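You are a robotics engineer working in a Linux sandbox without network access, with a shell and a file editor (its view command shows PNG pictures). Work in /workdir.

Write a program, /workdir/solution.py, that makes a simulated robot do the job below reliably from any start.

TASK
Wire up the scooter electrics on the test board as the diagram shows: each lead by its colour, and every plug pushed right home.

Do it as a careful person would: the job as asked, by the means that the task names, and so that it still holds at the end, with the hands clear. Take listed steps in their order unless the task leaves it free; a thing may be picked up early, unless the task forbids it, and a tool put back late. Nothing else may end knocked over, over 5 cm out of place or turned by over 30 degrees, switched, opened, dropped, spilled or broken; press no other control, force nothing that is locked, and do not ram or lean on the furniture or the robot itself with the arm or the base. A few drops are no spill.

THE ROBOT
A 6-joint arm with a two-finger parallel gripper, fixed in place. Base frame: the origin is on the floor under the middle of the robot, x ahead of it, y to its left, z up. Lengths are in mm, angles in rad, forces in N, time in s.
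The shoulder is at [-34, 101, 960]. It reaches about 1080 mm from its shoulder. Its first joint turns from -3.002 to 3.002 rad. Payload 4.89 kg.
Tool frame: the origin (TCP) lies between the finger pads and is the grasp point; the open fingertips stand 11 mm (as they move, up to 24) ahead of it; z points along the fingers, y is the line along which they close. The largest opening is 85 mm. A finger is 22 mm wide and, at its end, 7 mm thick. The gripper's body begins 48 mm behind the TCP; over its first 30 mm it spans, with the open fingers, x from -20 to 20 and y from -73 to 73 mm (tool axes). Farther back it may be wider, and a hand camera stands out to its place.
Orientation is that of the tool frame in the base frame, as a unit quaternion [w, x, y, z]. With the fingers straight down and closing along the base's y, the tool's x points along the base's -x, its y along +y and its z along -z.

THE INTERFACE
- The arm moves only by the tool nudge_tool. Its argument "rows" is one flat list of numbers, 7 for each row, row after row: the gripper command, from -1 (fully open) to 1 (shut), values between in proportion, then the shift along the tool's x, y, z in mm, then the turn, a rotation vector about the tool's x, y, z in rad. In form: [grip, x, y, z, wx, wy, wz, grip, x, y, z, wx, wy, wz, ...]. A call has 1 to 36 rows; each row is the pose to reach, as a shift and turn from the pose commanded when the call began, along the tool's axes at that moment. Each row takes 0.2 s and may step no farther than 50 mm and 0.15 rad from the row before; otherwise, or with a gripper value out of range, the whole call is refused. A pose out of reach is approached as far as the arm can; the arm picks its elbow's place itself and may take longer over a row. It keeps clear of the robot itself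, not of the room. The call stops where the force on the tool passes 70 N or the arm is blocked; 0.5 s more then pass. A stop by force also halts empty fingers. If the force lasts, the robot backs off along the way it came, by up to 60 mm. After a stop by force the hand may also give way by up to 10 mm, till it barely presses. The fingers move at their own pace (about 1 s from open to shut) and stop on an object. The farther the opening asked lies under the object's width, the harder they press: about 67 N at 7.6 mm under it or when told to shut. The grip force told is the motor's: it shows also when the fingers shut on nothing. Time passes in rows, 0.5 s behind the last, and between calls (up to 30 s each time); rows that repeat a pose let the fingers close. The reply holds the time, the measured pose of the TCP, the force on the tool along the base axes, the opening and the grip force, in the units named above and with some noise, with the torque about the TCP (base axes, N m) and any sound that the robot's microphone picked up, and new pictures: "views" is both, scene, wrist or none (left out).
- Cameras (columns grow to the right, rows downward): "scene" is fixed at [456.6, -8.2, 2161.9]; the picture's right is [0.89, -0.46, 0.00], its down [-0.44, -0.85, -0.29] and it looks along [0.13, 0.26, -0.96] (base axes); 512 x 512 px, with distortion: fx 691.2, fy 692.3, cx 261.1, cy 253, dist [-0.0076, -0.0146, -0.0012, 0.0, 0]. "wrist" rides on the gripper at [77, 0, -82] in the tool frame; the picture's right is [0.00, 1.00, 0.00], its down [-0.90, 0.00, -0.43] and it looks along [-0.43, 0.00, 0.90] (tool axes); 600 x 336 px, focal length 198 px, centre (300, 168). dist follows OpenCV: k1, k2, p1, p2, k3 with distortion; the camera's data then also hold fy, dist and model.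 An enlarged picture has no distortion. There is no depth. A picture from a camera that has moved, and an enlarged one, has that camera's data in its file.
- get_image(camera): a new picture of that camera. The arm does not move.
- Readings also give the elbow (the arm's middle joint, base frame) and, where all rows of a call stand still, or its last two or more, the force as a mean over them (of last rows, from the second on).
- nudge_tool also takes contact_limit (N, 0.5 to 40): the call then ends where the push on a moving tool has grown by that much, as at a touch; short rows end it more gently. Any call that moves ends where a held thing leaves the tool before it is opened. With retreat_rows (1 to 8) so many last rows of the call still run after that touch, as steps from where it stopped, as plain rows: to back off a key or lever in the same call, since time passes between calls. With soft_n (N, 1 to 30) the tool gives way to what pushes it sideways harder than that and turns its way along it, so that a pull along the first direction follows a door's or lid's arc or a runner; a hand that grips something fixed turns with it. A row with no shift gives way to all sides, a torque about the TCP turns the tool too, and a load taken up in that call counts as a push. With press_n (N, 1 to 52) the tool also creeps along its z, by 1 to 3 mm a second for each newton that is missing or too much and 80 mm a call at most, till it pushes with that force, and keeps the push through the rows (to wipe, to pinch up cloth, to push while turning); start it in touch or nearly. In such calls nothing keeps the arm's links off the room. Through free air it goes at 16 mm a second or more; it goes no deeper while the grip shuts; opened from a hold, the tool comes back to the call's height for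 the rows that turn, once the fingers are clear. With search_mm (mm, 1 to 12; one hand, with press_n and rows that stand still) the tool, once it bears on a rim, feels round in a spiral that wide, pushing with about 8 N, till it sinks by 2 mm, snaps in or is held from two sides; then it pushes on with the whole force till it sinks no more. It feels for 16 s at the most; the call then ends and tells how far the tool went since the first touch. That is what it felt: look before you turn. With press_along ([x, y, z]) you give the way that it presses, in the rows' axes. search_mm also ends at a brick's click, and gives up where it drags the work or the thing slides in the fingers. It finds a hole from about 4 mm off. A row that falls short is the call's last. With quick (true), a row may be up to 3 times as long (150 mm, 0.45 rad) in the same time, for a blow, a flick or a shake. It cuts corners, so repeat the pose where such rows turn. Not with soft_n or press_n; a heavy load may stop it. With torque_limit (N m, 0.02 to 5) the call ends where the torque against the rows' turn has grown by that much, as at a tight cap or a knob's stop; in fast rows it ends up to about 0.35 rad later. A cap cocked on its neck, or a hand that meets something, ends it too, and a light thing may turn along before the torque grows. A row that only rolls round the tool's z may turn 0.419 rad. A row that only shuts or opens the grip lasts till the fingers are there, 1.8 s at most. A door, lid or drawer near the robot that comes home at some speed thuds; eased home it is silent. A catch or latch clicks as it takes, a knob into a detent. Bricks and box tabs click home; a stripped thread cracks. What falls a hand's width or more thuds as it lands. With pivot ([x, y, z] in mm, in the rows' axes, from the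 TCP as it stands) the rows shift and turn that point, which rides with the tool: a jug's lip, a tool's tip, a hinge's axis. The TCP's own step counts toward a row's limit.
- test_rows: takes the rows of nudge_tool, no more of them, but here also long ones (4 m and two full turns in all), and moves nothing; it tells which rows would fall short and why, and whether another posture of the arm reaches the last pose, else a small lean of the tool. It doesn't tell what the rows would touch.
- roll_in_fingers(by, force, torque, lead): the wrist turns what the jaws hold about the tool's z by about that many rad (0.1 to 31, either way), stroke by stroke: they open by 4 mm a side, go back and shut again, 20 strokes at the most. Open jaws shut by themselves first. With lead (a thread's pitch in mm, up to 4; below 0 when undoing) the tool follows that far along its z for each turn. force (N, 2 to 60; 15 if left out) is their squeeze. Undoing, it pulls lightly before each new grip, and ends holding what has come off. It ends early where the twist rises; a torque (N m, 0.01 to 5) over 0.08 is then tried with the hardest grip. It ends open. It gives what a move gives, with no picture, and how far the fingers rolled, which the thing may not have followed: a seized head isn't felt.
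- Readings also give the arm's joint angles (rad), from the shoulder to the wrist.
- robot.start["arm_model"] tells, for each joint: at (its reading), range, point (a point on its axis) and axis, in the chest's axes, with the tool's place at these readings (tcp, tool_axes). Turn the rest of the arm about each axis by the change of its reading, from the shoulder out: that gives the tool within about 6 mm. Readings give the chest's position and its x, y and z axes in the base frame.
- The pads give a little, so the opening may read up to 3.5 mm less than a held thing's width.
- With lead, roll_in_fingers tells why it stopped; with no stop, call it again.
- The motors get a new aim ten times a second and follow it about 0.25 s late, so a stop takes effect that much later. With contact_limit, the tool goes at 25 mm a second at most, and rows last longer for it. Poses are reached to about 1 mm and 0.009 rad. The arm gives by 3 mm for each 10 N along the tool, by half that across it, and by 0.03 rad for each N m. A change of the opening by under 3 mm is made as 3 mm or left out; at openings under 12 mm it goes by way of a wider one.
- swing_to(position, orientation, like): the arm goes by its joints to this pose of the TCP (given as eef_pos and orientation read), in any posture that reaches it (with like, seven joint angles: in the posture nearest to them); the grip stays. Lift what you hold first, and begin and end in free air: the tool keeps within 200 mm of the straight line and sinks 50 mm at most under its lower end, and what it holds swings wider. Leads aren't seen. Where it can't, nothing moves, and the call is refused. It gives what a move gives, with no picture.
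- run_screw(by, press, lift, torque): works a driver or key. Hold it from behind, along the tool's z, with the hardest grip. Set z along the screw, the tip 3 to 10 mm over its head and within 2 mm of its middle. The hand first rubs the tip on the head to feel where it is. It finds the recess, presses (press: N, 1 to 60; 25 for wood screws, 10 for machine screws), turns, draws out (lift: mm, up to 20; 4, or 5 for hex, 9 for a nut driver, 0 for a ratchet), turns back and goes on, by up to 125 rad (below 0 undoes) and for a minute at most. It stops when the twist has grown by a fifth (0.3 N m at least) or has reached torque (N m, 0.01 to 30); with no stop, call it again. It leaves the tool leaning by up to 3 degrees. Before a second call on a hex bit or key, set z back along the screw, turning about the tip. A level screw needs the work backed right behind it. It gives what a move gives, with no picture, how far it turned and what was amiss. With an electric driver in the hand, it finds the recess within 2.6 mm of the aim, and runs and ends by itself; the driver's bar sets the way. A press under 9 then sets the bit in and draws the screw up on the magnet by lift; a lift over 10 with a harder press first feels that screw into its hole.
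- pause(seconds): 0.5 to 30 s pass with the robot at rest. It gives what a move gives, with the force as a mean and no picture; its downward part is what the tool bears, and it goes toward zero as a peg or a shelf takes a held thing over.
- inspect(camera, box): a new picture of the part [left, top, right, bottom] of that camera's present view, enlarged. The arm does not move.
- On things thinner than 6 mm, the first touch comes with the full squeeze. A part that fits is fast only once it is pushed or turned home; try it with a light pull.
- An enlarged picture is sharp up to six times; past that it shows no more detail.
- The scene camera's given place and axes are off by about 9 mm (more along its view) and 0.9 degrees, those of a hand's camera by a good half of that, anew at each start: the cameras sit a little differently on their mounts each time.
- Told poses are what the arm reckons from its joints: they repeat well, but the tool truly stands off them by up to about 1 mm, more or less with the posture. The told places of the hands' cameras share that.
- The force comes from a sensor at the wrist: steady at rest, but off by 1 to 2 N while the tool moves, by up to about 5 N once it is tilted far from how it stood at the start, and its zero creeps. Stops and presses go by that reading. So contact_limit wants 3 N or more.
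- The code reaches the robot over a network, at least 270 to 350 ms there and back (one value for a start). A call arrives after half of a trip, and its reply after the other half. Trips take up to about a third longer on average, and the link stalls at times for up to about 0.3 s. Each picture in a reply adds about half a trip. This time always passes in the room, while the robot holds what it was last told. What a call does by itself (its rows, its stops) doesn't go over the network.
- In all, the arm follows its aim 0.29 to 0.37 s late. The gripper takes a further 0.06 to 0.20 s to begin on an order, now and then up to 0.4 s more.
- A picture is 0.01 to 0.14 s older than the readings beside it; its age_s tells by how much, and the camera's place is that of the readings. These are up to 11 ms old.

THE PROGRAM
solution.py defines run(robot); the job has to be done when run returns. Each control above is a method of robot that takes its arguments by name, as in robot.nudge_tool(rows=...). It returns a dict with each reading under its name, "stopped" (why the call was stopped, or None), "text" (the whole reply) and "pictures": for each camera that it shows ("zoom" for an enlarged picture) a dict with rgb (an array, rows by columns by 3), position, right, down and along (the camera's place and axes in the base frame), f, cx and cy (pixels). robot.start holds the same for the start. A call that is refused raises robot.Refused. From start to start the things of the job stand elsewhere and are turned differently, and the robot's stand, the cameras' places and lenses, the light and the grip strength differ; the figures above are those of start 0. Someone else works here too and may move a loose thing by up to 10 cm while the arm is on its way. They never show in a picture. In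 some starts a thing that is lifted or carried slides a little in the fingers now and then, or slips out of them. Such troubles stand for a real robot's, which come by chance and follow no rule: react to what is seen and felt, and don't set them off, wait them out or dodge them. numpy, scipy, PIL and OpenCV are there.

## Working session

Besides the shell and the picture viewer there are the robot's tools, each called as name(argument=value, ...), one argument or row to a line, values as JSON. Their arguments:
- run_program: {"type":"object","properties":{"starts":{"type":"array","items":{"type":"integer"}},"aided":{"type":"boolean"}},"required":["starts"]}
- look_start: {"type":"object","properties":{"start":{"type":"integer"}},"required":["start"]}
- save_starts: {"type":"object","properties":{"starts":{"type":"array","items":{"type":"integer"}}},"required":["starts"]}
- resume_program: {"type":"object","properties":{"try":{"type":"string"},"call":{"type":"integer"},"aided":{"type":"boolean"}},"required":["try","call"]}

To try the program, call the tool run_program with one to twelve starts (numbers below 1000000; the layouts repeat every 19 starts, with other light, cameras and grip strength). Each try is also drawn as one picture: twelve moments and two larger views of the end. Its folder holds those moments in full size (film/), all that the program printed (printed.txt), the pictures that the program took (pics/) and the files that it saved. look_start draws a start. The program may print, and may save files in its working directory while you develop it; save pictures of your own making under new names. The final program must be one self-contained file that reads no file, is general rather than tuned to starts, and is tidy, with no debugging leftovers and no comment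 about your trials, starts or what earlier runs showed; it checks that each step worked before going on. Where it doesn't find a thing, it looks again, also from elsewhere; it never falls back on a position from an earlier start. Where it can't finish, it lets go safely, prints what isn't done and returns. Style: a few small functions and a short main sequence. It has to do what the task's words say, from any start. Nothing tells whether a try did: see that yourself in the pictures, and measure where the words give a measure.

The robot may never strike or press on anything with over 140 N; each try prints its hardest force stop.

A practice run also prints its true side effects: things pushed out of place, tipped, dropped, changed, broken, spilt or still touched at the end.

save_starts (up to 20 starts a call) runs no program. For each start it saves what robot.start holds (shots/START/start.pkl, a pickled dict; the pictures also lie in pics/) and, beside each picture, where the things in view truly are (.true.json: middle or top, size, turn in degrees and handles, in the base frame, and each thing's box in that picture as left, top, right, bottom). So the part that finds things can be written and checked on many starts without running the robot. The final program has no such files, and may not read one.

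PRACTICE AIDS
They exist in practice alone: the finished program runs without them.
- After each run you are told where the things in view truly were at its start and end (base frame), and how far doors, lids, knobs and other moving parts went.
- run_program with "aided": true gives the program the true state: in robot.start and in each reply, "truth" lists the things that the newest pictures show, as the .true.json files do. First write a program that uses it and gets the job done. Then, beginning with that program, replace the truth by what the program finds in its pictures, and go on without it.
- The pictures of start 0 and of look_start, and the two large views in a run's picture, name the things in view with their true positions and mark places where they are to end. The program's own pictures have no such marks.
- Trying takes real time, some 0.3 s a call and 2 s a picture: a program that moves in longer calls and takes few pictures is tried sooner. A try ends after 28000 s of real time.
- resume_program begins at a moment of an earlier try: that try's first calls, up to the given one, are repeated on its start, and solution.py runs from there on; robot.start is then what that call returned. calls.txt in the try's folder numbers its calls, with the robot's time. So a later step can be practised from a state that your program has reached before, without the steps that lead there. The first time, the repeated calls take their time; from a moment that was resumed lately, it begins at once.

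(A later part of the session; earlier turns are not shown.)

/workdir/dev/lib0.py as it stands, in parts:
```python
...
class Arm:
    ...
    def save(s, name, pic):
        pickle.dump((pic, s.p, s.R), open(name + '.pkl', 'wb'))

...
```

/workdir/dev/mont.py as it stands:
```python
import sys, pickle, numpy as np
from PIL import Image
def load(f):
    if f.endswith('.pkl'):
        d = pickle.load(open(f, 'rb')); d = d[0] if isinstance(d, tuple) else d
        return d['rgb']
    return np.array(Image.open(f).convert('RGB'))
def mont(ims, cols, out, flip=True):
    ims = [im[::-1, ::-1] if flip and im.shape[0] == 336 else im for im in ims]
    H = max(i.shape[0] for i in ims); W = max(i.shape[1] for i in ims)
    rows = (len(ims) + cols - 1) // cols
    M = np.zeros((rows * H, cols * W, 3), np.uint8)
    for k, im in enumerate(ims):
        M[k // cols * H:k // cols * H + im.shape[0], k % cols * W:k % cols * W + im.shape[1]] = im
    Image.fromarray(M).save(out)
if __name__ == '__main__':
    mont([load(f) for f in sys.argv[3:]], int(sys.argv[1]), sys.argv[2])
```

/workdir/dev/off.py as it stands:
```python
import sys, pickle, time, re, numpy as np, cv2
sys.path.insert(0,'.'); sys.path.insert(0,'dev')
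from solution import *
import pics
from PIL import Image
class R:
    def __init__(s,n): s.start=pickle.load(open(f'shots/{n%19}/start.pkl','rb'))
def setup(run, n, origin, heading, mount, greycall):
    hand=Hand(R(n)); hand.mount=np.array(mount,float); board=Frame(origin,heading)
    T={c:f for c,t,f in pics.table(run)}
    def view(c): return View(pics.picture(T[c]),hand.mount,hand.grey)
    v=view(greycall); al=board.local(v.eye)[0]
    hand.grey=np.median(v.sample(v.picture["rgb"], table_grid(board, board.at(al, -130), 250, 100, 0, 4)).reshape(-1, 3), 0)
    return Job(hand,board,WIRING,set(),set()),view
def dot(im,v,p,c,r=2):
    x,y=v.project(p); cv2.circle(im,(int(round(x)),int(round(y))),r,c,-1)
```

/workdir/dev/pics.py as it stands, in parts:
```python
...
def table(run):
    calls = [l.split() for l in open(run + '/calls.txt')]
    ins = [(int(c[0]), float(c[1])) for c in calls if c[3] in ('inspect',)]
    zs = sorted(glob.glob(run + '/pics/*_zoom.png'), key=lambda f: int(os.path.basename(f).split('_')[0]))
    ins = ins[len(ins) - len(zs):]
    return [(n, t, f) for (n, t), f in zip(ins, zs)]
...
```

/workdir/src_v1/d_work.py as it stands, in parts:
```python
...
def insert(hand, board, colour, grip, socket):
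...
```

```bash
cd /workdir && cat src/d_work.py
```

```text
# ---------------------------------------------------------------- planning

Job = namedtuple("Job", "hand board wiring seated freed")
GRIP_BACK = 2.5  # the fingers' middle lies this far behind the plug's
CARRY_HEIGHT, CARRY_DEPTH, TRAVEL_HEIGHT = 58.0, -85.0, 170.0
LOOP_DEPTH = -160.0  # a plugged-in lead hangs out this far
SNAG = 7.0  # a pull that means a cord is caught


def home(board, socket):
    return Plug(board.at(SOCKETS[socket], -PLUG_FACE, SOCKET_HEIGHT), direction(board.heading))


def open_sockets(job, colour):
    return [socket for socket in job.wiring[colour] if socket not in job.seated]


def span_middle(job, colour):
    return SOCKETS[list(job.wiring[colour])].mean()


def grip_pose(plug, lean):
    """Where the tool stands to grip a plug low and by its middle."""
    heading = heading_of(plug.axis)
    reach = FINGER_LENGTH + (FINGER_HALF_WIDTH * np.sin(lean) - PLUG_RADIUS + 0.6) / np.cos(lean)
    return Pose(plug.centre - GRIP_BACK * plug.axis - reach * tool_axes(heading, lean)[:, 2], heading, lean)


def fits(job, pose):
    """Whether the arm can take a pose, with the hand clear of the board."""
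    along, depth, height = job.board.local(pose.position + HAND_CORNERS @ tool_axes(*pose[1:]).T).T
    hits = (along > -75) & (along < 795) & (depth > np.where(height < 15, -13, -3)) & (height < 140)
    return not hits.any() and job.hand.reaches(pose) and abs(job.hand.wrist_angle(pose)) < WRIST_RANGE


def lean_for(job, plug, socket):
    """The least lean with which the hand can both take a plug and set it in a socket, or None."""
    return next((lean for lean in np.arange(LEAN, 0.52, 0.05) if fits(job, grip_pose(plug, lean))
                 and job.hand.reaches(grip_pose(home(job.board, socket), lean))), None)


def under_loop(job, colour, point):
    """Whether a point lies where another lead hangs from its sockets."""
    along, depth, _ = job.board.local(point)
    return any(depth > LOOP_DEPTH and SOCKETS[min(ends)] - 20 < along < SOCKETS[max(ends)] + 20
               for other, ends in job.wiring.items() if other != colour and job.seated.issuperset(ends))


def next_end(job, colour, plugs):
    """The plug to take and its socket: the end that leads on the way, so that the cord stays untwisted."""
    sockets = open_sockets(job, colour)
    plugs = sorted(plugs, key=lambda plug: job.board.local(plug.centre)[0])
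    side = -1 if SOCKETS[sockets].mean() > np.mean([job.board.local(plug.centre)[0] for plug in plugs]) else 0
    return plugs[side], sockets[side]


def free_spot(job, colour, views, sockets, lag=0.0):
    """A pose on clear table for the plugs of some sockets, laid down by a hand that is a lag behind them."""
    board, middle, pair = job.board, SOCKETS[sockets].mean(), len(sockets) == 2
    anchors = [home(board, socket).centre for socket in job.seated.intersection(job.wiring[colour])]
    masks = [others(view, colour) for view in views]
    patch = np.meshgrid(np.arange(-30, 31, 3.0) * (3 if pair else 1), np.arange(-45, 36, 3.0))

    def cost(spot):
        frame, grasp = Frame(spot.centre, heading_of(spot.axis)), spot.centre - lag * spot.axis
        clutter = np.min([view.sample(mask, frame.at(*patch), 0.3) for view, mask in zip(views, masks)], 0).mean()
        taut = any(np.linalg.norm(grasp - anchor) + 25 * abs(wrap(heading_of(grasp - anchor) - frame.heading))
                   > CORD_LENGTH - lag - 10 for anchor in anchors)
        unfit = any(lean_for(job, Plug(frame.at(side * pair, 0), spot.axis), sockets[0]) is None for side in (-55, 55))
        way = np.linalg.norm(spot.centre - board.at(middle, -110))
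        return 30 * clutter + way / 400 + 0.1 * abs(wrap(frame.heading - board.heading)) + 10 * (taut or unfit)

    spot = min((Plug(board.at(along, depth, PLUG_RADIUS), direction(board.heading + turn))
                for along in np.arange(max(middle - 300, -160), middle + 300, 20)
                for depth in ((-80, -100, -120) if pair else (-80, -110, -140, -170, -200))
                for turn in ((0,) if pair else (-1.5, -0.75, 0, 0.75, 1.5))), key=cost)
    log("  spot", show(board, spot), round(cost(spot), 2))
    return spot


# ---------------------------------------------------------------- looking for leads

def fly_to(job, pose):
    """Goes to a pose high over the table, first rising clear of the board."""
    hand = job.hand
    lift = TRAVEL_HEIGHT - job.board.local(hand.position)[2]
    hand.move(*([hand.shifted(lift * UP)] if lift > 5 else []), pose)


def overview(job, along):
    target = job.board.at(along, -160)
    fly_to(job, job.hand.vantage(target, job.board.heading, 0.1, 330, 0.2))
    return job.hand.look(target, 1.5)


def find_plugs(job, colour):
    """Looks along the table until it has seen a lead's loose plugs: the views, best first, and the plugs."""
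    wanted, views, best = len(open_sockets(job, colour)), [], []
    for along in sorted((40, 200, 370, 540, 700), key=lambda along: abs(along - span_middle(job, colour))):
        view = overview(job, along)
        plugs = spot_plugs(view, colour, job.board, job.board.at(along, -150), 330, 160)[:wanted]
        views.insert(0 if len(plugs) > len(best) else len(views), view)
        best = max(best, plugs, key=len)
        if len(best) == wanted:
            break
    return views, best


def look_down(job, point, heading):
    fly_to(job, job.hand.vantage(point, heading, 0.0, 270, 0.05))
    return job.hand.look(point, 2.5)


def crowded(job, view, colour, plug):
    """Whether a cord crosses over a plug, or a plugged-in one is in the fingers' way down to it."""
    frame = Frame(plug.centre, heading_of(plug.axis))
    aside, along = np.meshgrid(np.arange(-20, 20.1, 1.0), np.arange(-17, 10, 1.0))
    fixed = others(view, colour, [other for other, ends in job.wiring.items() if job.seated.intersection(ends)])
    hanging = np.mean([view.sample(fixed, frame.at(aside, along - 0.2 * up, up)) for up in (-3, 12, 27)])
    beside = view.sample(view.mask(colour), frame.at(aside, along))[np.abs(aside) > 11].mean()
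    over = view.sample(others(view, colour), frame.at(aside, along + 4))[np.abs(aside) < 4].mean()
    log("  crowding", np.round([100 * hanging, 100 * beside, 100 * over]))
    return hanging > 0.03 or beside > 0.15 or over > 0.05


def examine(job, colour, plug, lean, insist):
    """Measures a loose plug from above and from behind, and makes sure that the fingers have room."""
    hand = job.hand
    above = look_down(job, plug.centre, heading_of(plug.axis))
    plugs = spot_plugs(above, colour, job.board, plug.centre, 60, 60, 1.0)
    if not plugs:
        raise Failed("the plug is not where it was seen")
    plug = min(plugs, key=lambda seen: np.linalg.norm(seen.centre - plug.centre))
    plug, _ = fit_plug([above], colour, plug, [5, 5, 0.3, 0.3, 0.01])
    if crowded(job, above, colour, plug) and not insist:
        raise Awkward("a cord is in the fingers' way")
    pose = grip_pose(plug, lean)
    hand.move(pose._replace(position=pose.position + 75 * UP - 35 * plug.axis))
    behind = hand.look(plug.centre - 10 * plug.axis, 2.8)
    plug, share = fit_plug([above, behind], colour, plug, [5, 5, 5, 0.3, 0.1])
    log("  plug", show(job.board, plug), round(share, 2), "lean", round(lean, 2))
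    if share < 0.65:
        raise Failed("the plug has moved")
    return plug


def plug_at(job, colour, socket):
    """The plug of a colour that stands in a socket, however deep, or None."""
    hand, goal = job.hand, home(job.board, socket)
    fly_to(job, hand.vantage(goal.centre, job.board.heading, 0.1, 230, 0.1))
    view = hand.look(goal.centre, 4)
    plug, share = max((fit_plug([view], colour, Plug(goal.centre - out * goal.axis, goal.axis), [1, 4, 0.3, 0.1, 0.05])
                       for out in (0, 5)), key=lambda fit: fit[1])
    log(" socket", socket, (job.board.axes @ (plug.centre - goal.centre)).round(1), show(job.board, plug)[3:], round(share, 2))
    return plug if share > 0.55 else None


# ---------------------------------------------------------------- handling plugs

def come_down(job, pose):
    """Lowers the open fingers gently round something, and shuts them."""
    hand = job.hand
    hand.move(pose._replace(position=pose.position + 45 * UP))
    hand.move(pose, step=5, limit=5)
    log("  down", (job.board.axes @ (hand.position - pose.position)).round(1))
    if np.linalg.norm(hand.position - pose.position) > 4.5:
        raise Awkward("the fingers met something on their way down")
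    return hand.grip(SHUT)


def pick(job, plug, lean):
    """Grips a plug and returns its pose in the tool's frame."""
    hand = job.hand
    sunk = max(PLUG_RADIUS - job.board.local(plug.centre)[2], 0)
    plug = Plug(plug.centre + sunk * UP, plug.axis if abs(plug.axis[2]) > 0.1 else direction(heading_of(plug.axis)))
    gap = come_down(job, grip_pose(plug, lean))
    log("  gap", gap)
    if not 11.5 < gap < 14:
        raise (Awkward if gap >= 14 else Failed)("the fingers did not shut on the plug alone")
    return Plug((plug.centre - hand.position) @ hand.axes, plug.axis @ hand.axes)


def held(hand, grip):
    return Plug(hand.position + hand.axes @ grip.centre, hand.axes @ grip.axis)


def holding(grip, centre, heading):
    """The pose in which a held plug lies level with its middle at a point."""
    x, y, z = grip.axis
    heading, lean = heading - np.arcsin(y), np.arctan2(z, -x)
    return Pose(centre - tool_axes(heading, lean) @ grip.centre, heading, lean)


def still_holds(hand):
    if hand.reply["finger_gap"] < 11:
        raise Failed("the plug slipped out of the fingers")


def set_down(job, grip, spot):
    """Lays the held plug on the table."""
    hand = job.hand
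    hand.move(holding(grip, spot.centre + (CARRY_HEIGHT - PLUG_RADIUS) * UP, heading_of(spot.axis)),
              step=20, limit=2 * SNAG)
    hand.move(hand.shifted((PLUG_RADIUS - job.board.local(held(hand, grip).centre)[2]) * UP), step=5, limit=5)


def carry(job, grip, socket):
    """Brings the held plug in line with a socket; where its cord catches, lays it back."""
    hand, board, start = job.hand, job.board, held(job.hand, grip)
    along, depth, _ = board.local(start.centre)
    goal = home(board, socket)
    free = hand.move(holding(grip, board.at(along, min(depth, -45), CARRY_HEIGHT), heading_of(start.axis)),
                     holding(grip, board.at(SOCKETS[socket], CARRY_DEPTH, CARRY_HEIGHT), board.heading),
                     holding(grip, goal.centre - 22 * goal.axis, board.heading), step=20, limit=SNAG)
    still_holds(hand)
    if not free:
        set_down(job, grip, start)
        raise Awkward("the cord caught on something")


def check_grip(job, colour, grip):
    """Measures how the plug sits in the fingers; None if it has slid too far to be put in."""
    hand, plug = job.hand, held(job.hand, grip)
    view = hand.look(plug.centre + 5 * plug.axis, 4.2)
    seen, share = max((fit_plug([view], colour, Plug(plug.centre, direction(heading_of(plug.axis), tilt)),
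                                [3, 2.5, 0.8, 0.015, 0.15], held=True) for tilt in (0, -0.25, 0.25)),
                      key=lambda fit: fit[1])
    log("  in hand", Frame(plug.centre, heading_of(plug.axis)).local(seen.centre).round(1), show(job.board, seen)[3:], round(share, 2))
    grip = Plug((seen.centre - hand.position) @ hand.axes, seen.axis @ hand.axes)
    slid = abs((seen.centre - plug.centre) @ plug.axis)
    return grip if share > 0.55 and slid < 4 and 0.1 < holding(grip, seen.centre, 0).lean < 0.6 else None


def push_home(job, grip, socket):
    """Sets the pin in gently, then pushes ever harder till the plug snaps home."""
    hand, goal = job.hand, home(job.board, socket)

    def short():
        return (goal.centre - held(hand, grip).centre) @ goal.axis

    hand.heard = ""
    if short() > 10:
        hand.move(holding(grip, goal.centre - 14 * goal.axis, job.board.heading), step=4)
        hand.move(holding(grip, goal.centre - 4 * goal.axis, job.board.heading), step=1.5, limit=12)
        log("   at", state(job, grip, goal))
    if short() > 8.7:
        hand.feel_for_hole(goal.axis)
        hand.ease_off(goal.axis)
        log("  felt", state(job, grip, goal))
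    for force in (28, 40, 52):
        if short() > 8.7 or hand.reply["finger_gap"] < 11:
            return False
        hand.move(hand.shifted((max(short(), 0) + GIVE * force + 1) * goal.axis), step=1.5,
                  limit=force if force <= 40 else None)
        hand.ease_off(goal.axis)
        log("  push", force, state(job, grip, goal))
        if "snap" in hand.heard:
            return True
    return short() < 0.5


def let_go(job):
    hand = job.hand
    if hand.gap == SHUT:
        hand.grip(AJAR)
    if job.board.local(hand.position)[2] < 100:
        back = -hand.axes[:, 2]
        hand.move(hand.shifted(15 * back), hand.shifted(40 * back), hand.shifted(85 * back), step=25)


def plug_in(job, colour, views, plugs, insist):
    """Takes one of a lead's loose plugs and pushes it home."""
    if not plugs:
        raise Awkward("no loose plug is in view")
    if colour not in job.freed and any(under_loop(job, colour, plug.centre) for plug in plugs) and not insist:
        raise Awkward("the lead lies under another")
    plug, socket = next_end(job, colour, plugs)
    lean = lean_for(job, plug, socket)
    if lean is None:
        raise Awkward("the hand cannot get at the plug")
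    first_grip = pick(job, examine(job, colour, plug, lean, insist), lean)
    carry(job, first_grip, socket)
    job.freed.add(colour)
    grip = check_grip(job, colour, first_grip)
    if grip is None or not push_home(job, grip, socket):
        still_holds(job.hand)
        job.hand.move(job.hand.shifted(-30 * direction(job.board.heading)), step=5)
        set_down(job, first_grip, free_spot(job, colour, views, [socket]))
        raise Failed("the plug did not go in")
    job.seated.add(socket)


def press_in_place(job, colour):
    """Pushes home a plug that already stands in one of a lead's open sockets; False if there is none."""
    for socket in open_sockets(job, colour):
        plug = plug_at(job, colour, socket)
        if plug is not None:
            lean = lean_for(job, Plug(plug.centre - 20 * plug.axis, plug.axis), socket) or LEAN
            if push_home(job, pick(job, plug, lean), socket):
                job.seated.add(socket)
            return True
    return False


# ---------------------------------------------------------------- handling cords

def choose_hold(job, colour, view, plugs, middle, half_width, half_depth):
    """Where to take a cord: by its middle, or close behind the plug if its other end is plugged in."""
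    points, headings, clearness = spot_cord(view, colour, job.board, middle, half_width, half_depth)
    nearest = np.min([np.linalg.norm(points - plug.centre, axis=1) for plug in plugs], 0) if plugs else 0
    wanted = 170 if len(open_sockets(job, colour)) == 2 else 50
    overhang = BENCH_FRONT - job.board.local(points)[:, 1]
    for k in np.argsort(np.abs(nearest - wanted) + 60 * (1 - clearness) + 30 * (np.abs(overhang - 15) < 15)):
        for heading in sorted(headings[k] + np.array([0, np.pi]), key=lambda h: abs(wrap(h - job.board.heading))):
            for lean in (0.0, 0.25):
                height = 0.5 + FINGER_HALF_WIDTH * np.sin(lean) - 12 * (overhang[k] > 30)
                tips = points[k] + (height - CORD_RADIUS) * UP
                pose = Pose(tips - FINGER_LENGTH * tool_axes(heading, lean)[:, 2], heading, lean)
                if fits(job, pose):
                    return points[k], pose
    raise Failed("the cord is nowhere free to take")


def tow(job, colour, views, plugs):
    """Lifts a lead by its cord until its loose plugs hang free, and trails them on to clear table."""
    hand, board, sockets = job.hand, job.board, open_sockets(job, colour)
    point, pose = choose_hold(job, colour, views[0], plugs, board.at(board.local(views[0].eye)[0], -190), 330, 190)
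    point, pose = choose_hold(job, colour, look_down(job, point, pose.heading), plugs, point, 30, 30)
    ahead = min([plug.centre - point for plug in plugs], key=np.linalg.norm, default=100 * direction(board.heading))
    lag = np.linalg.norm(ahead) if len(sockets) == 1 else max(CORD_LENGTH + 10 - np.linalg.norm(ahead), 150)
    spot = free_spot(job, colour, views, sockets, lag)
    if len(sockets) == 1:
        heading = pose.heading + wrap(heading_of(spot.axis) - heading_of(ahead))
    else:
        heading = board.heading + np.copysign(np.pi / 2, wrap(pose.heading - board.heading))
    log("  tow", board.local(point).round(), "lag", round(lag), "turn", round(wrap(heading - pose.heading), 2))
    gap = come_down(job, pose)
    log("  gap", gap)
    along, depth, _ = board.local(pose.position)
    if not hand.move(pose._replace(position=board.at(along, max(depth, -190), lag + 85)), step=20, limit=SNAG):
        hand.move(pose, step=20, limit=SNAG)
        raise Failed("the cord caught on something")
    tip = spot.centre + 30 * spot.axis + (FINGER_LENGTH - PLUG_RADIUS + 5) * UP
    arc = [Pose(tip + (lag + 30) * direction(heading_of(-spot.axis), angle), heading, pose.lean)
           for angle in np.linspace(np.pi / 2, 0, 7)]
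    if hand.move(arc[0]._replace(position=arc[0].position + 30 * UP), step=25) and hand.move(*arc, step=20):
        job.freed.add(colour)


# ---------------------------------------------------------------- the job

def advance(job, colour, attempt):
    """Brings a lead one step on: plugs in one of its ends, or lays it where that can be done."""
    views, plugs = find_plugs(job, colour)
    log(colour, open_sockets(job, colour), [show(job.board, plug)[[0, 1, 3]].round() for plug in plugs], "t", job.hand.reply["t"])
    try:
        if len(plugs) == len(open_sockets(job, colour)) or not press_in_place(job, colour):
            plug_in(job, colour, views, plugs, insist=attempt % 3 == 2)
    except Awkward as trouble:
        log("  AWKWARD", trouble)
        if job.board.local(job.hand.position)[2] < 100:
            let_go(job)
            views, plugs = find_plugs(job, colour)
        tow(job, colour, views, plugs)


def wire(job, colour):
    """Plugs in both ends of a lead, trying again after each trouble."""
    for left in (2, 1):
        for attempt in range(7):
            if len(open_sockets(job, colour)) < left:
                break
            try:
                advance(job, colour, attempt)
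            except Failed as trouble:
                log("  FAILED", trouble)
            let_go(job)


def check_sockets(job):
    """Looks at each socket that counts as done, and strikes off those whose plug is not right home."""
    for socket in sorted(job.seated):
        colour = next(colour for colour, ends in job.wiring.items() if socket in ends)
        plug = plug_at(job, colour, socket)
        if plug is None or job.board.local(plug.centre)[1] < -PLUG_FACE - 1.5:
            job.seated.remove(socket)


WIRING = {"white": (0, 2), "yellow": (1, 4), "red": (3, 6), "blue": (5, 8), "green": (7, 10), "purple": (9, 11)}


def run(robot):
    hand = Hand(robot)
    board = survey(hand, spot_board(robot.start["pictures"]["scene"]))
    job = Job(hand, board, WIRING, set(), set())
    hand.gap = AJAR
    view = overview(job, 200)
    hand.grey = np.median(view.sample(view.picture["rgb"], table_grid(board, board.at(200, -130), 250, 100, 0, 4)).reshape(-1, 3), 0)
    target = board.at(420, 260, 170)
    fly_to(job, hand.vantage(target, board.heading, 0.7, 520, 0.25))
    hand.look(target, 1.8)
    for _ in range(2):
        for colour in sorted(job.wiring, key=lambda colour: abs(span_middle(job, colour) - SOCKETS[-1] / 2)):
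            wire(job, colour)
        check_sockets(job)
        if len(job.seated) == len(SOCKETS):
            break
    overview(job, 370)
    print("seated", sorted(job.seated), hand.reply["t"])
```

```bash
cd /workdir && ls runs && ls runs/012_* | head -40 && cat dev/debug.py dev/sum.sh dev/pics.py dev/runlib.py build.sh
```

```text
002_start1
003_start0
004_start0
005_start0
006_start0
007_start0
009_start0
010_start1
011_start1
011_start6
012_start10
012_start13
012_start19
012_start2
012_start8
012_start9
runs/012_start10:
calls.txt
film
film.png
log.txt
pics
printed.txt
solution.py

runs/012_start13:
calls.txt
film
film.png
log.txt
pics
printed.txt
solution.py

runs/012_start19:
calls.txt
film
film.png
log.txt
pics
printed.txt
solution.py

runs/012_start2:
calls.txt
film
film.png
log.txt
pics
printed.txt
solution.py

runs/012_start8:
calls.txt
film
film.png


LOG = []


def log(*a):
    LOG.append(" ".join(str(v).replace("array", "").replace("\n", "") for v in a))
    open("log.txt", "a").write(LOG[-1] + "\n")


def show(board, plug):
    return np.r_[board.local(plug.centre), np.degrees([wrap(heading_of(plug.axis) - board.heading), np.arcsin(plug.axis[2])])].round(1)


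def state(job, grip, goal):
    hand = job.hand
    return f'{(job.board.axes @ (held(hand, grip).centre - goal.centre)).round(1)} {(job.board.axes @ hand.reply["contact_force"]).round()} {hand.heard[7:]} {hand.reply["finger_gap"] if hand.reply["finger_gap"] != 12.9 else ""}'


np.set_printoptions(suppress=True)
#!/bin/sh
grep -v '^   at\|^survey\|^ socket\|^  down\|^  gap 12.9\|crowding .0. 0. 0..\|stop stopped in row [0-9]*: the force on the tool changed' $1/log.txt | cut -c1-150 | sed 's/  */ /g; s/\[ /[/g; s/ \]/]/g; s/\.\([] ,]\)/\1/g; s/ lean 0.2$//' | awk '/^[a-z]/{printf "\n"} {printf "%s |", $0}'; echo
"""python3 dev/pics.py RUN COLS out.png call call ...   (call numbers of inspect calls; a-b for a time range with t prefix)"""
import sys, glob, os, cv2, numpy as np, json
sys.path.insert(0, 'dev')
from mont import load
from PIL import Image
def table(run):
    calls = [l.split() for l in open(run + '/calls.txt')]
    ins = [(int(c[0]), float(c[1])) for c in calls if c[3] in ('inspect',)]
    zs = sorted(glob.glob(run + '/pics/*_zoom.png'), key=lambda f: int(os.path.basename(f).split('_')[0]))
    ins = ins[len(ins) - len(zs):]
    return [(n, t, f) for (n, t), f in zip(ins, zs)]
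def picture(f):
    d = json.load(open(f[:-4] + '.json')); d = {k: (np.array(v) if isinstance(v, list) else v) for k, v in d.items()}
    d['rgb'] = load(f); return d
if __name__ == '__main__':
    run, cols, out = sys.argv[1], int(sys.argv[2]), sys.argv[3]
    T = table(run); sel = []
    for a in sys.argv[4:]:
        if a[0] == 't':
            lo, hi = map(float, a[1:].split('-')); sel += [r for r in T if lo <= r[1] <= hi]
        else: sel += [r for r in T if r[0] == int(a)]
    ims = []
    for n, t, f in sel:
        im = load(f); im = np.ascontiguousarray(im[::-1, ::-1]) if im.shape[0] == 336 else im
        im = cv2.resize(im, (600, 336)) if im.shape[0] != 336 else im
        cv2.putText(im, f'{n} {t:.0f}s', (4, 16), 0, 0.55, (0, 255, 255), 2); ims.append(im)
    rows = (len(ims) + cols - 1) // cols
    M = np.zeros((rows * 336, cols * 600, 3), np.uint8)
    for k, im in enumerate(ims): M[k // cols * 336:k // cols * 336 + 336, k % cols * 600:k % cols * 600 + 600] = im
    s = float(os.environ.get('S', 1))
    if s != 1: M = cv2.resize(M, None, fx=s, fy=s, interpolation=cv2.INTER_AREA)
    Image.fromarray(M).save(out); print(len(ims))
from off import *
import glob, json
def load_run(run):
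    txt=open(run+'/log.txt' if glob.glob(run+'/log.txt') else run+'/printed.txt').read(); n=int(run.split('start')[1])
    l=[l for l in txt.splitlines() if l.startswith('survey')][-1]
    nums=[float(x) for x in re.findall(r'-?\d+\.?\d*(?:e-?\d+)?',l)]
    origin,heading,mount=nums[2:5],nums[5],nums[6:-1]
    mount=(mount+[0,0,0])[:6]
    T=pics.table(run); g=next(c for c,t,f in T if abs(json.load(open(f[:-4]+'.json'))['f']-297)<6)
    job,view=setup(run,n,origin,heading,mount,g)
    return job,view,T,txt
def tool_of(pic):
    C=np.column_stack([pic['right'],pic['down'],pic['along']]); a=CAMERA_SLANT
    L=np.array([[0,1,0],[-np.cos(a),0,-np.sin(a)],[-np.sin(a),0,np.cos(a)]]).T
    R=C@L.T; return pic['position']-R@CAMERA,R
def zoom_of(f): return json.load(open(f[:-4]+'.json'))['f']/198.3
def held_views(run):
    job,view,T,txt=load_run(run); b=job.board; out=[]
    for c,t,f in T:
        if abs(zoom_of(f)-4.5)<0.15:
            v=view(c); p,R=tool_of(v.picture)
            al=b.local(p)[0]; s=np.abs(SOCKETS-al).argmin(); col=next(k for k,e in WIRING.items() if s in e)
            out.append((c,v,col,Plug(home(b,s).centre-22*direction(b.heading),direction(b.heading)),b))
    return out
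#!/bin/sh
cd /workdir
if [ "$1" = final ]; then cat src/*.py | grep -v '^ *log(' > solution.py; else cat src/*.py dev/debug.py $1 > solution.py; fi
python3 -c "import solution"
```

View /workdir/start0/pics/000_scene.png

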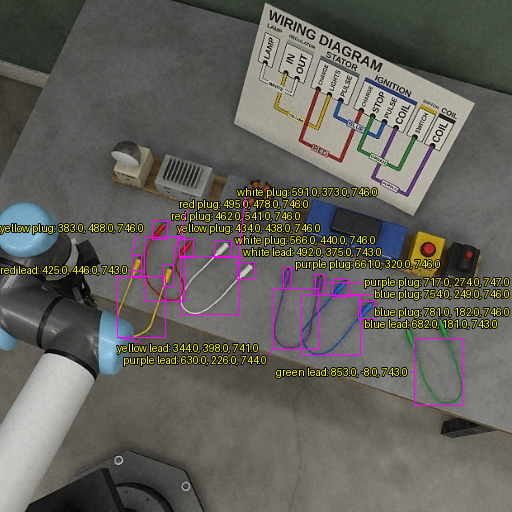

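```bash
cd /workdir && python3 - <<'E'
import sys; sys.path.insert(0,'dev')
import pics, json, numpy as np, cv2
from PIL import Image
ims=[]
for n in (2,8,9,10,13,19):
    T=pics.table(f'runs/012_start{n}')
    for c,t,f in T:
        z=json.load(open(f[:-4]+'.json'))['f']/198.3
        if abs(z-1.8)<0.08:
            print(n,c,t,f); ims.append(pics.load(f)[::-1,::-1]); break
M=np.vstack([np.hstack(ims[i:i+2]) for i in (0,2,4)])
Image.fromarray(M).save('tmp/m.png')
E
for n in 19 2; do echo == $n; dev/sum.sh runs/012_start$n | cut -c1-420; done
```

```text
2 22 35.4 runs/012_start2/pics/027_zoom.png
8 22 36.4 runs/012_start8/pics/027_zoom.png
9 22 36.4 runs/012_start9/pics/028_zoom.png
10 22 33.8 runs/012_start10/pics/027_zoom.png
13 22 36.4 runs/012_start13/pics/027_zoom.png
19 22 33.7 runs/012_start19/pics/027_zoom.png
== 19

red [3, 6] [([169, -98, -20]), ([100, -76, -20])] t 36.1 | plug [167.8 -98.4 6.4 -17.2 -2.7] 1.0 | in hand [0.4 -0.1 0] [-0.1 -0.9] 1.0 | push 28 [0.1 0.7 -0.3] [2 -2 -1] snap  |
red [3] [([184, -121, 60])] t 79.0 | plug [187.2 -122 6.6 55.1 -2.8] 1.0 | in hand [0.3 -0.2 -0] [-0.1 -1.3] 1.0 | push 28 [-0.2 0.1 -0.6] [-1 -1 -0] snap  |
blue [5, 8] [([512, -76, -20]), ([578, -104, -20])] t 114.4 | plug [512.1 -77.7 6.1 -22.7 -3] 1.0 | in hand [0.4 -0.1 -0.1] [-0.3 -0.8] 1.0 | push 28 [-0 1 -0.5] [1 -1 -3] snap  |
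blue [8] [([542, -114, -70])] t 153.3 | plug [539.9 -113.7 6.2 -66.8 -3.3] 1.0 | in hand [0.4 -1.1 -0.1] [-0.2 -2.3] 1.0 | push 28 [0.1 0.8 -0.8] [3 -2 -1] snap  |
yellow [1, 4] [([84, -164, 60]), ([292, -68, -20])] t 189.6 | AWKWARD the lead lies under another | spot [112.5 -100 6.5 0 0] 0.2 | tow [238 -227 2] lag 150 turn -0.7 | gap 2.1 |
yellow [1, 4] [([83, -106, -10]), ([174, -116, -10])] t 225.5 | plug [173.3 -117.1 5.7 -7.2 -3] 1.0 | in hand [0 -0.5 -0.1] [-0.2 -1] 1.0 | push 28 [0.2 0.4 -0.4] [-1 -3 -1] snap  |
yellow [1] [([96, -103, 60])] t 261.0 | plug [99.1 -105.3 6.5 63.1 -3.2] 1.0 | in hand [0.1 -0.5 -0.1] [0.3 -1] 0.96 | push 28 [-0.1 0.2 -0.5] [0 -1 -1] snap  |
green [7, 10] [([742, -91, 30]), ([682, -133, 30])] t 296.7 | plug [682 -134.2 6.2 34.6 -3.1] 1.0 | in hand [1.2 -1 -0.4] [-0.1 -1.5] 0.96 | push 28 [-0.1 -0.5 -0.2] [1 -0 -3] snap  |
green [10] [([684, -108, -70])] t 337.2 | plug [681.3 -107.6 6.2 -66.9 -2.9] 0.97 | in hand [0 -1.4 -0.3] [-0.3 -1.7] 0.96 | push 28 [-0.4 1 -0.9] [-2 -3 0] snap  |
purple [9, 11] [([462, -86, -10]), ([394, -80, -10])] t 372.5 | AWKWARD the lead lies under another | spot [717.5 -120 6.5 0 0] 0.18 | tow [417 -239 2] lag 150 turn 0.17 | gap 2.4 |
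purple [9, 11] [([674, -132, 0]), ([752, -126, 10])] t 410.2 | plug [674.8 -133.4 6 -0.5 -3] 1.0 | in hand [0.6 -0 -0.2] [-0.3 -1.1] 1.0 | push 28 [0 0.3 -0.4] [-0 -4 1] snap  |
purple [11] [([745, -121, -60])] t 446.6 | plug [744 -121.4 5.9 -59.8 -3.1] 1.0 | in hand [0.7 -1.8 -0.3] [-0.5 -0.9] 0.96 | push 28 [0.2 0.4 -0.6] [-2 1 2] snap  |
white [0, 2] [([246, -76, -20]), ([313, -80, -20])] t 484.3 | AWKWARD the lead lies under another | spot [40 -120 6.5 0 0] 0.09 | tow [248 -225 2] lag 155 turn -0.35 | gap 2.4 |
white [0, 2] [([16, -124, -10]), ([76, -139, 10])] t 525.0 | plug [75.3 -141.1 6.2 7.5 -1.3] 1.0 | in hand [0.4 0.2 0.2] [0.1 -0.5] 1.0 | push 28 [-0.6 0.4 -0.5] [-0 -1 -1] snap  |
white [0] [([16, -116, 50])] t 560.2 | plug [18.3 -118.2 6.8 48 -1.4] 1.0 | in hand [0.7 -0.4 0.1] [-0.1 -0.9] 1.0 | push 28 [-0.2 -0.2 -0.4] [0 -1 -0] snap  |
== 2

red [3, 6] [([208, -48, 0]), ([136, -49, 0])] t 37.6 | plug [207.1 -49.1 6 1.6 -2.1] 1.0 | gap 12.8 | in hand [0.5 -0.4 0] [-0.2 -1.3] 0.96 | push 28 [0.4 0.1 -0] [0 -3 0] snap 12.8 |
red [3] [([224, -92, 60])] t 79.2 | plug [227.4 -94.5 6.8 58.1 -5.5] 1.0 | gap 12.8 | in hand [-0.3 -0.8 0.2] [0.2 -4.3] 1.0 | push 28 [0 0.7 -0.5] [0 -0 -0] snap 12.8 |
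blue [5, 8] [([598, -78, 0]), ([526, -84, 0])] t 114.4 | plug [525.8 -87.5 6.4 5.8 -1.8] 1.0 | gap 12.8 | in hand [-0.6 -0.1 0] [0.1 -0.8] 1.0 | push 28 [-0.3 0.4 -0.5] [1 -0 -3] snap 12.8 |
blue [8] [([544, -100, -60])] t 152.7 | plug [539.4 -103.1 7.3 -62.7 -6.8] 1.0 | gap 12.8 | in hand [-0.4 1 0.2] [0.3 1.5] 1.0 | push 28 [0.2 0.4 0] [1 -3 -1] snap 12.8 |
yellow [1, 4] [([71, -104, 40]), ([14, -150, 40])] t 187.7 | plug [73.7 -106.8 5.9 37.5 -1.9] 1.0 | gap 12.8 | in hand [-0.6 -1 -0.2] [-0.4 -0.8] 0.96 | push 28 [0.1 -0.2 -0.1] [0 -1 -0] snap 12.8 |
yellow [1] [([88, -151, 80])] t 227.2 | plug [89.1 -152.4 6 84.5 -2.8] 1.0 | gap 12.8 | in hand [-0.5 -0.9 -0.2] [0.1 -0.9] 1.0 | push 28 [0.1 0.4 -0.7] [0 -1 -0] snap 12.8 |
green [7, 10] [([705, -73, -10]), ([777, -82, -10])] t 263.4 | plug [703.6 -74.3 5.1 -7.5 -2.2] 0.99 | gap 12.8 | in hand [-0.6 -0.6 -0.2] [-0.5 -0.9] 0.96 | push 28 [0.2 0.6 0.1] [-0 2 2] snap 12.8 |
green [10] [([682, -114, -70])] t 303.3 | plug [681 -113.7 6.1 -68.4 -3.1] 1.0 | gap 12.8 | in hand [-0.9 0.6 -0.1] [-0.4 -1.5] 1.0 | push 28 [0.2 0.5 -0.6] [-0 -5 -2] snap 12.8 |
purple [9, 11] [([490, -104, 0]), ([418, -91, 0])] t 338.2 | AWKWARD the lead lies under another | spot [717.5 -120 6.5 0 0] 0.18 | tow [437 -242 2] lag 158 turn 0.35 | gap 2.4 |
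purple [9, 11] [([746, -97, 80]), ([720, -110, 50])] t 369.3 | crowding [0 24 0] | AWKWARD a cord is in the fingers' way | spot [717.5 -120 6.5 0 0] 0.21 | tow [858 -174 2] lag 169 turn -0.87 | gap 1.2 |
purple [9, 11] [([738, -136, 10]), ([688, -152, -20])] t 409.5 | plug [686.4 -154.2 7.5 -15.8 -4.7] 1.0 | gap 12.8 | in hand [0 -0.2 -0.2] [-0.1 -4.1] 0.96 | push 28 [-0.2 -3.3 0] [-0 2 2] 12.8 | push 40 [0.3 -0.2 -0.2] [0 0 2] snap 12.8 |
purple [11] [([733, -127, -60])] t 447.9 | plug [733.6 -125.5 6.4 -55.7 -1.8] 1.0 lean 0.35 | gap 12.8 | in hand [-0.7 0.3 -0] [-0.4 -0.6] 0.92 | push 28 [0.5 -0.2 -0.1] [1 -6 1] snap 12.8 |
white [0, 2] [([354, -82, 10]), ([286, -90, 0])] t 486.6 | AWKWARD the lead lies under another | spot [40 -120 6.5 0 0] 0.09 | tow [338 -237 2] lag 150 turn -0.17 | gap 2.4 |
white [0, 2] [([2, -126, -10]), ([80, -126, 0])] t 523.4 | plug [79.6 -128.3 6.3 4.8 -1.7] 0.97 | gap 12.8 | in hand [0.1 -0.5 0.2] [-0 -1.1] 0.96 | push 28 [0.2 -0.3 -0.2] [0 -1 -1] snap 12.8 |
white [0] [([2, -120, 50])] t 557.5 | plug [3.8 -120.7 6.3 51.1 -1.5] 0.96 | gap 12.8 | in hand [-0.6 -0.8 0.1] [0.1 -1.2] 0.96 | push 28 [-0 0.4 -0.6] [-1 -0 -3] snap 12.8 |
```

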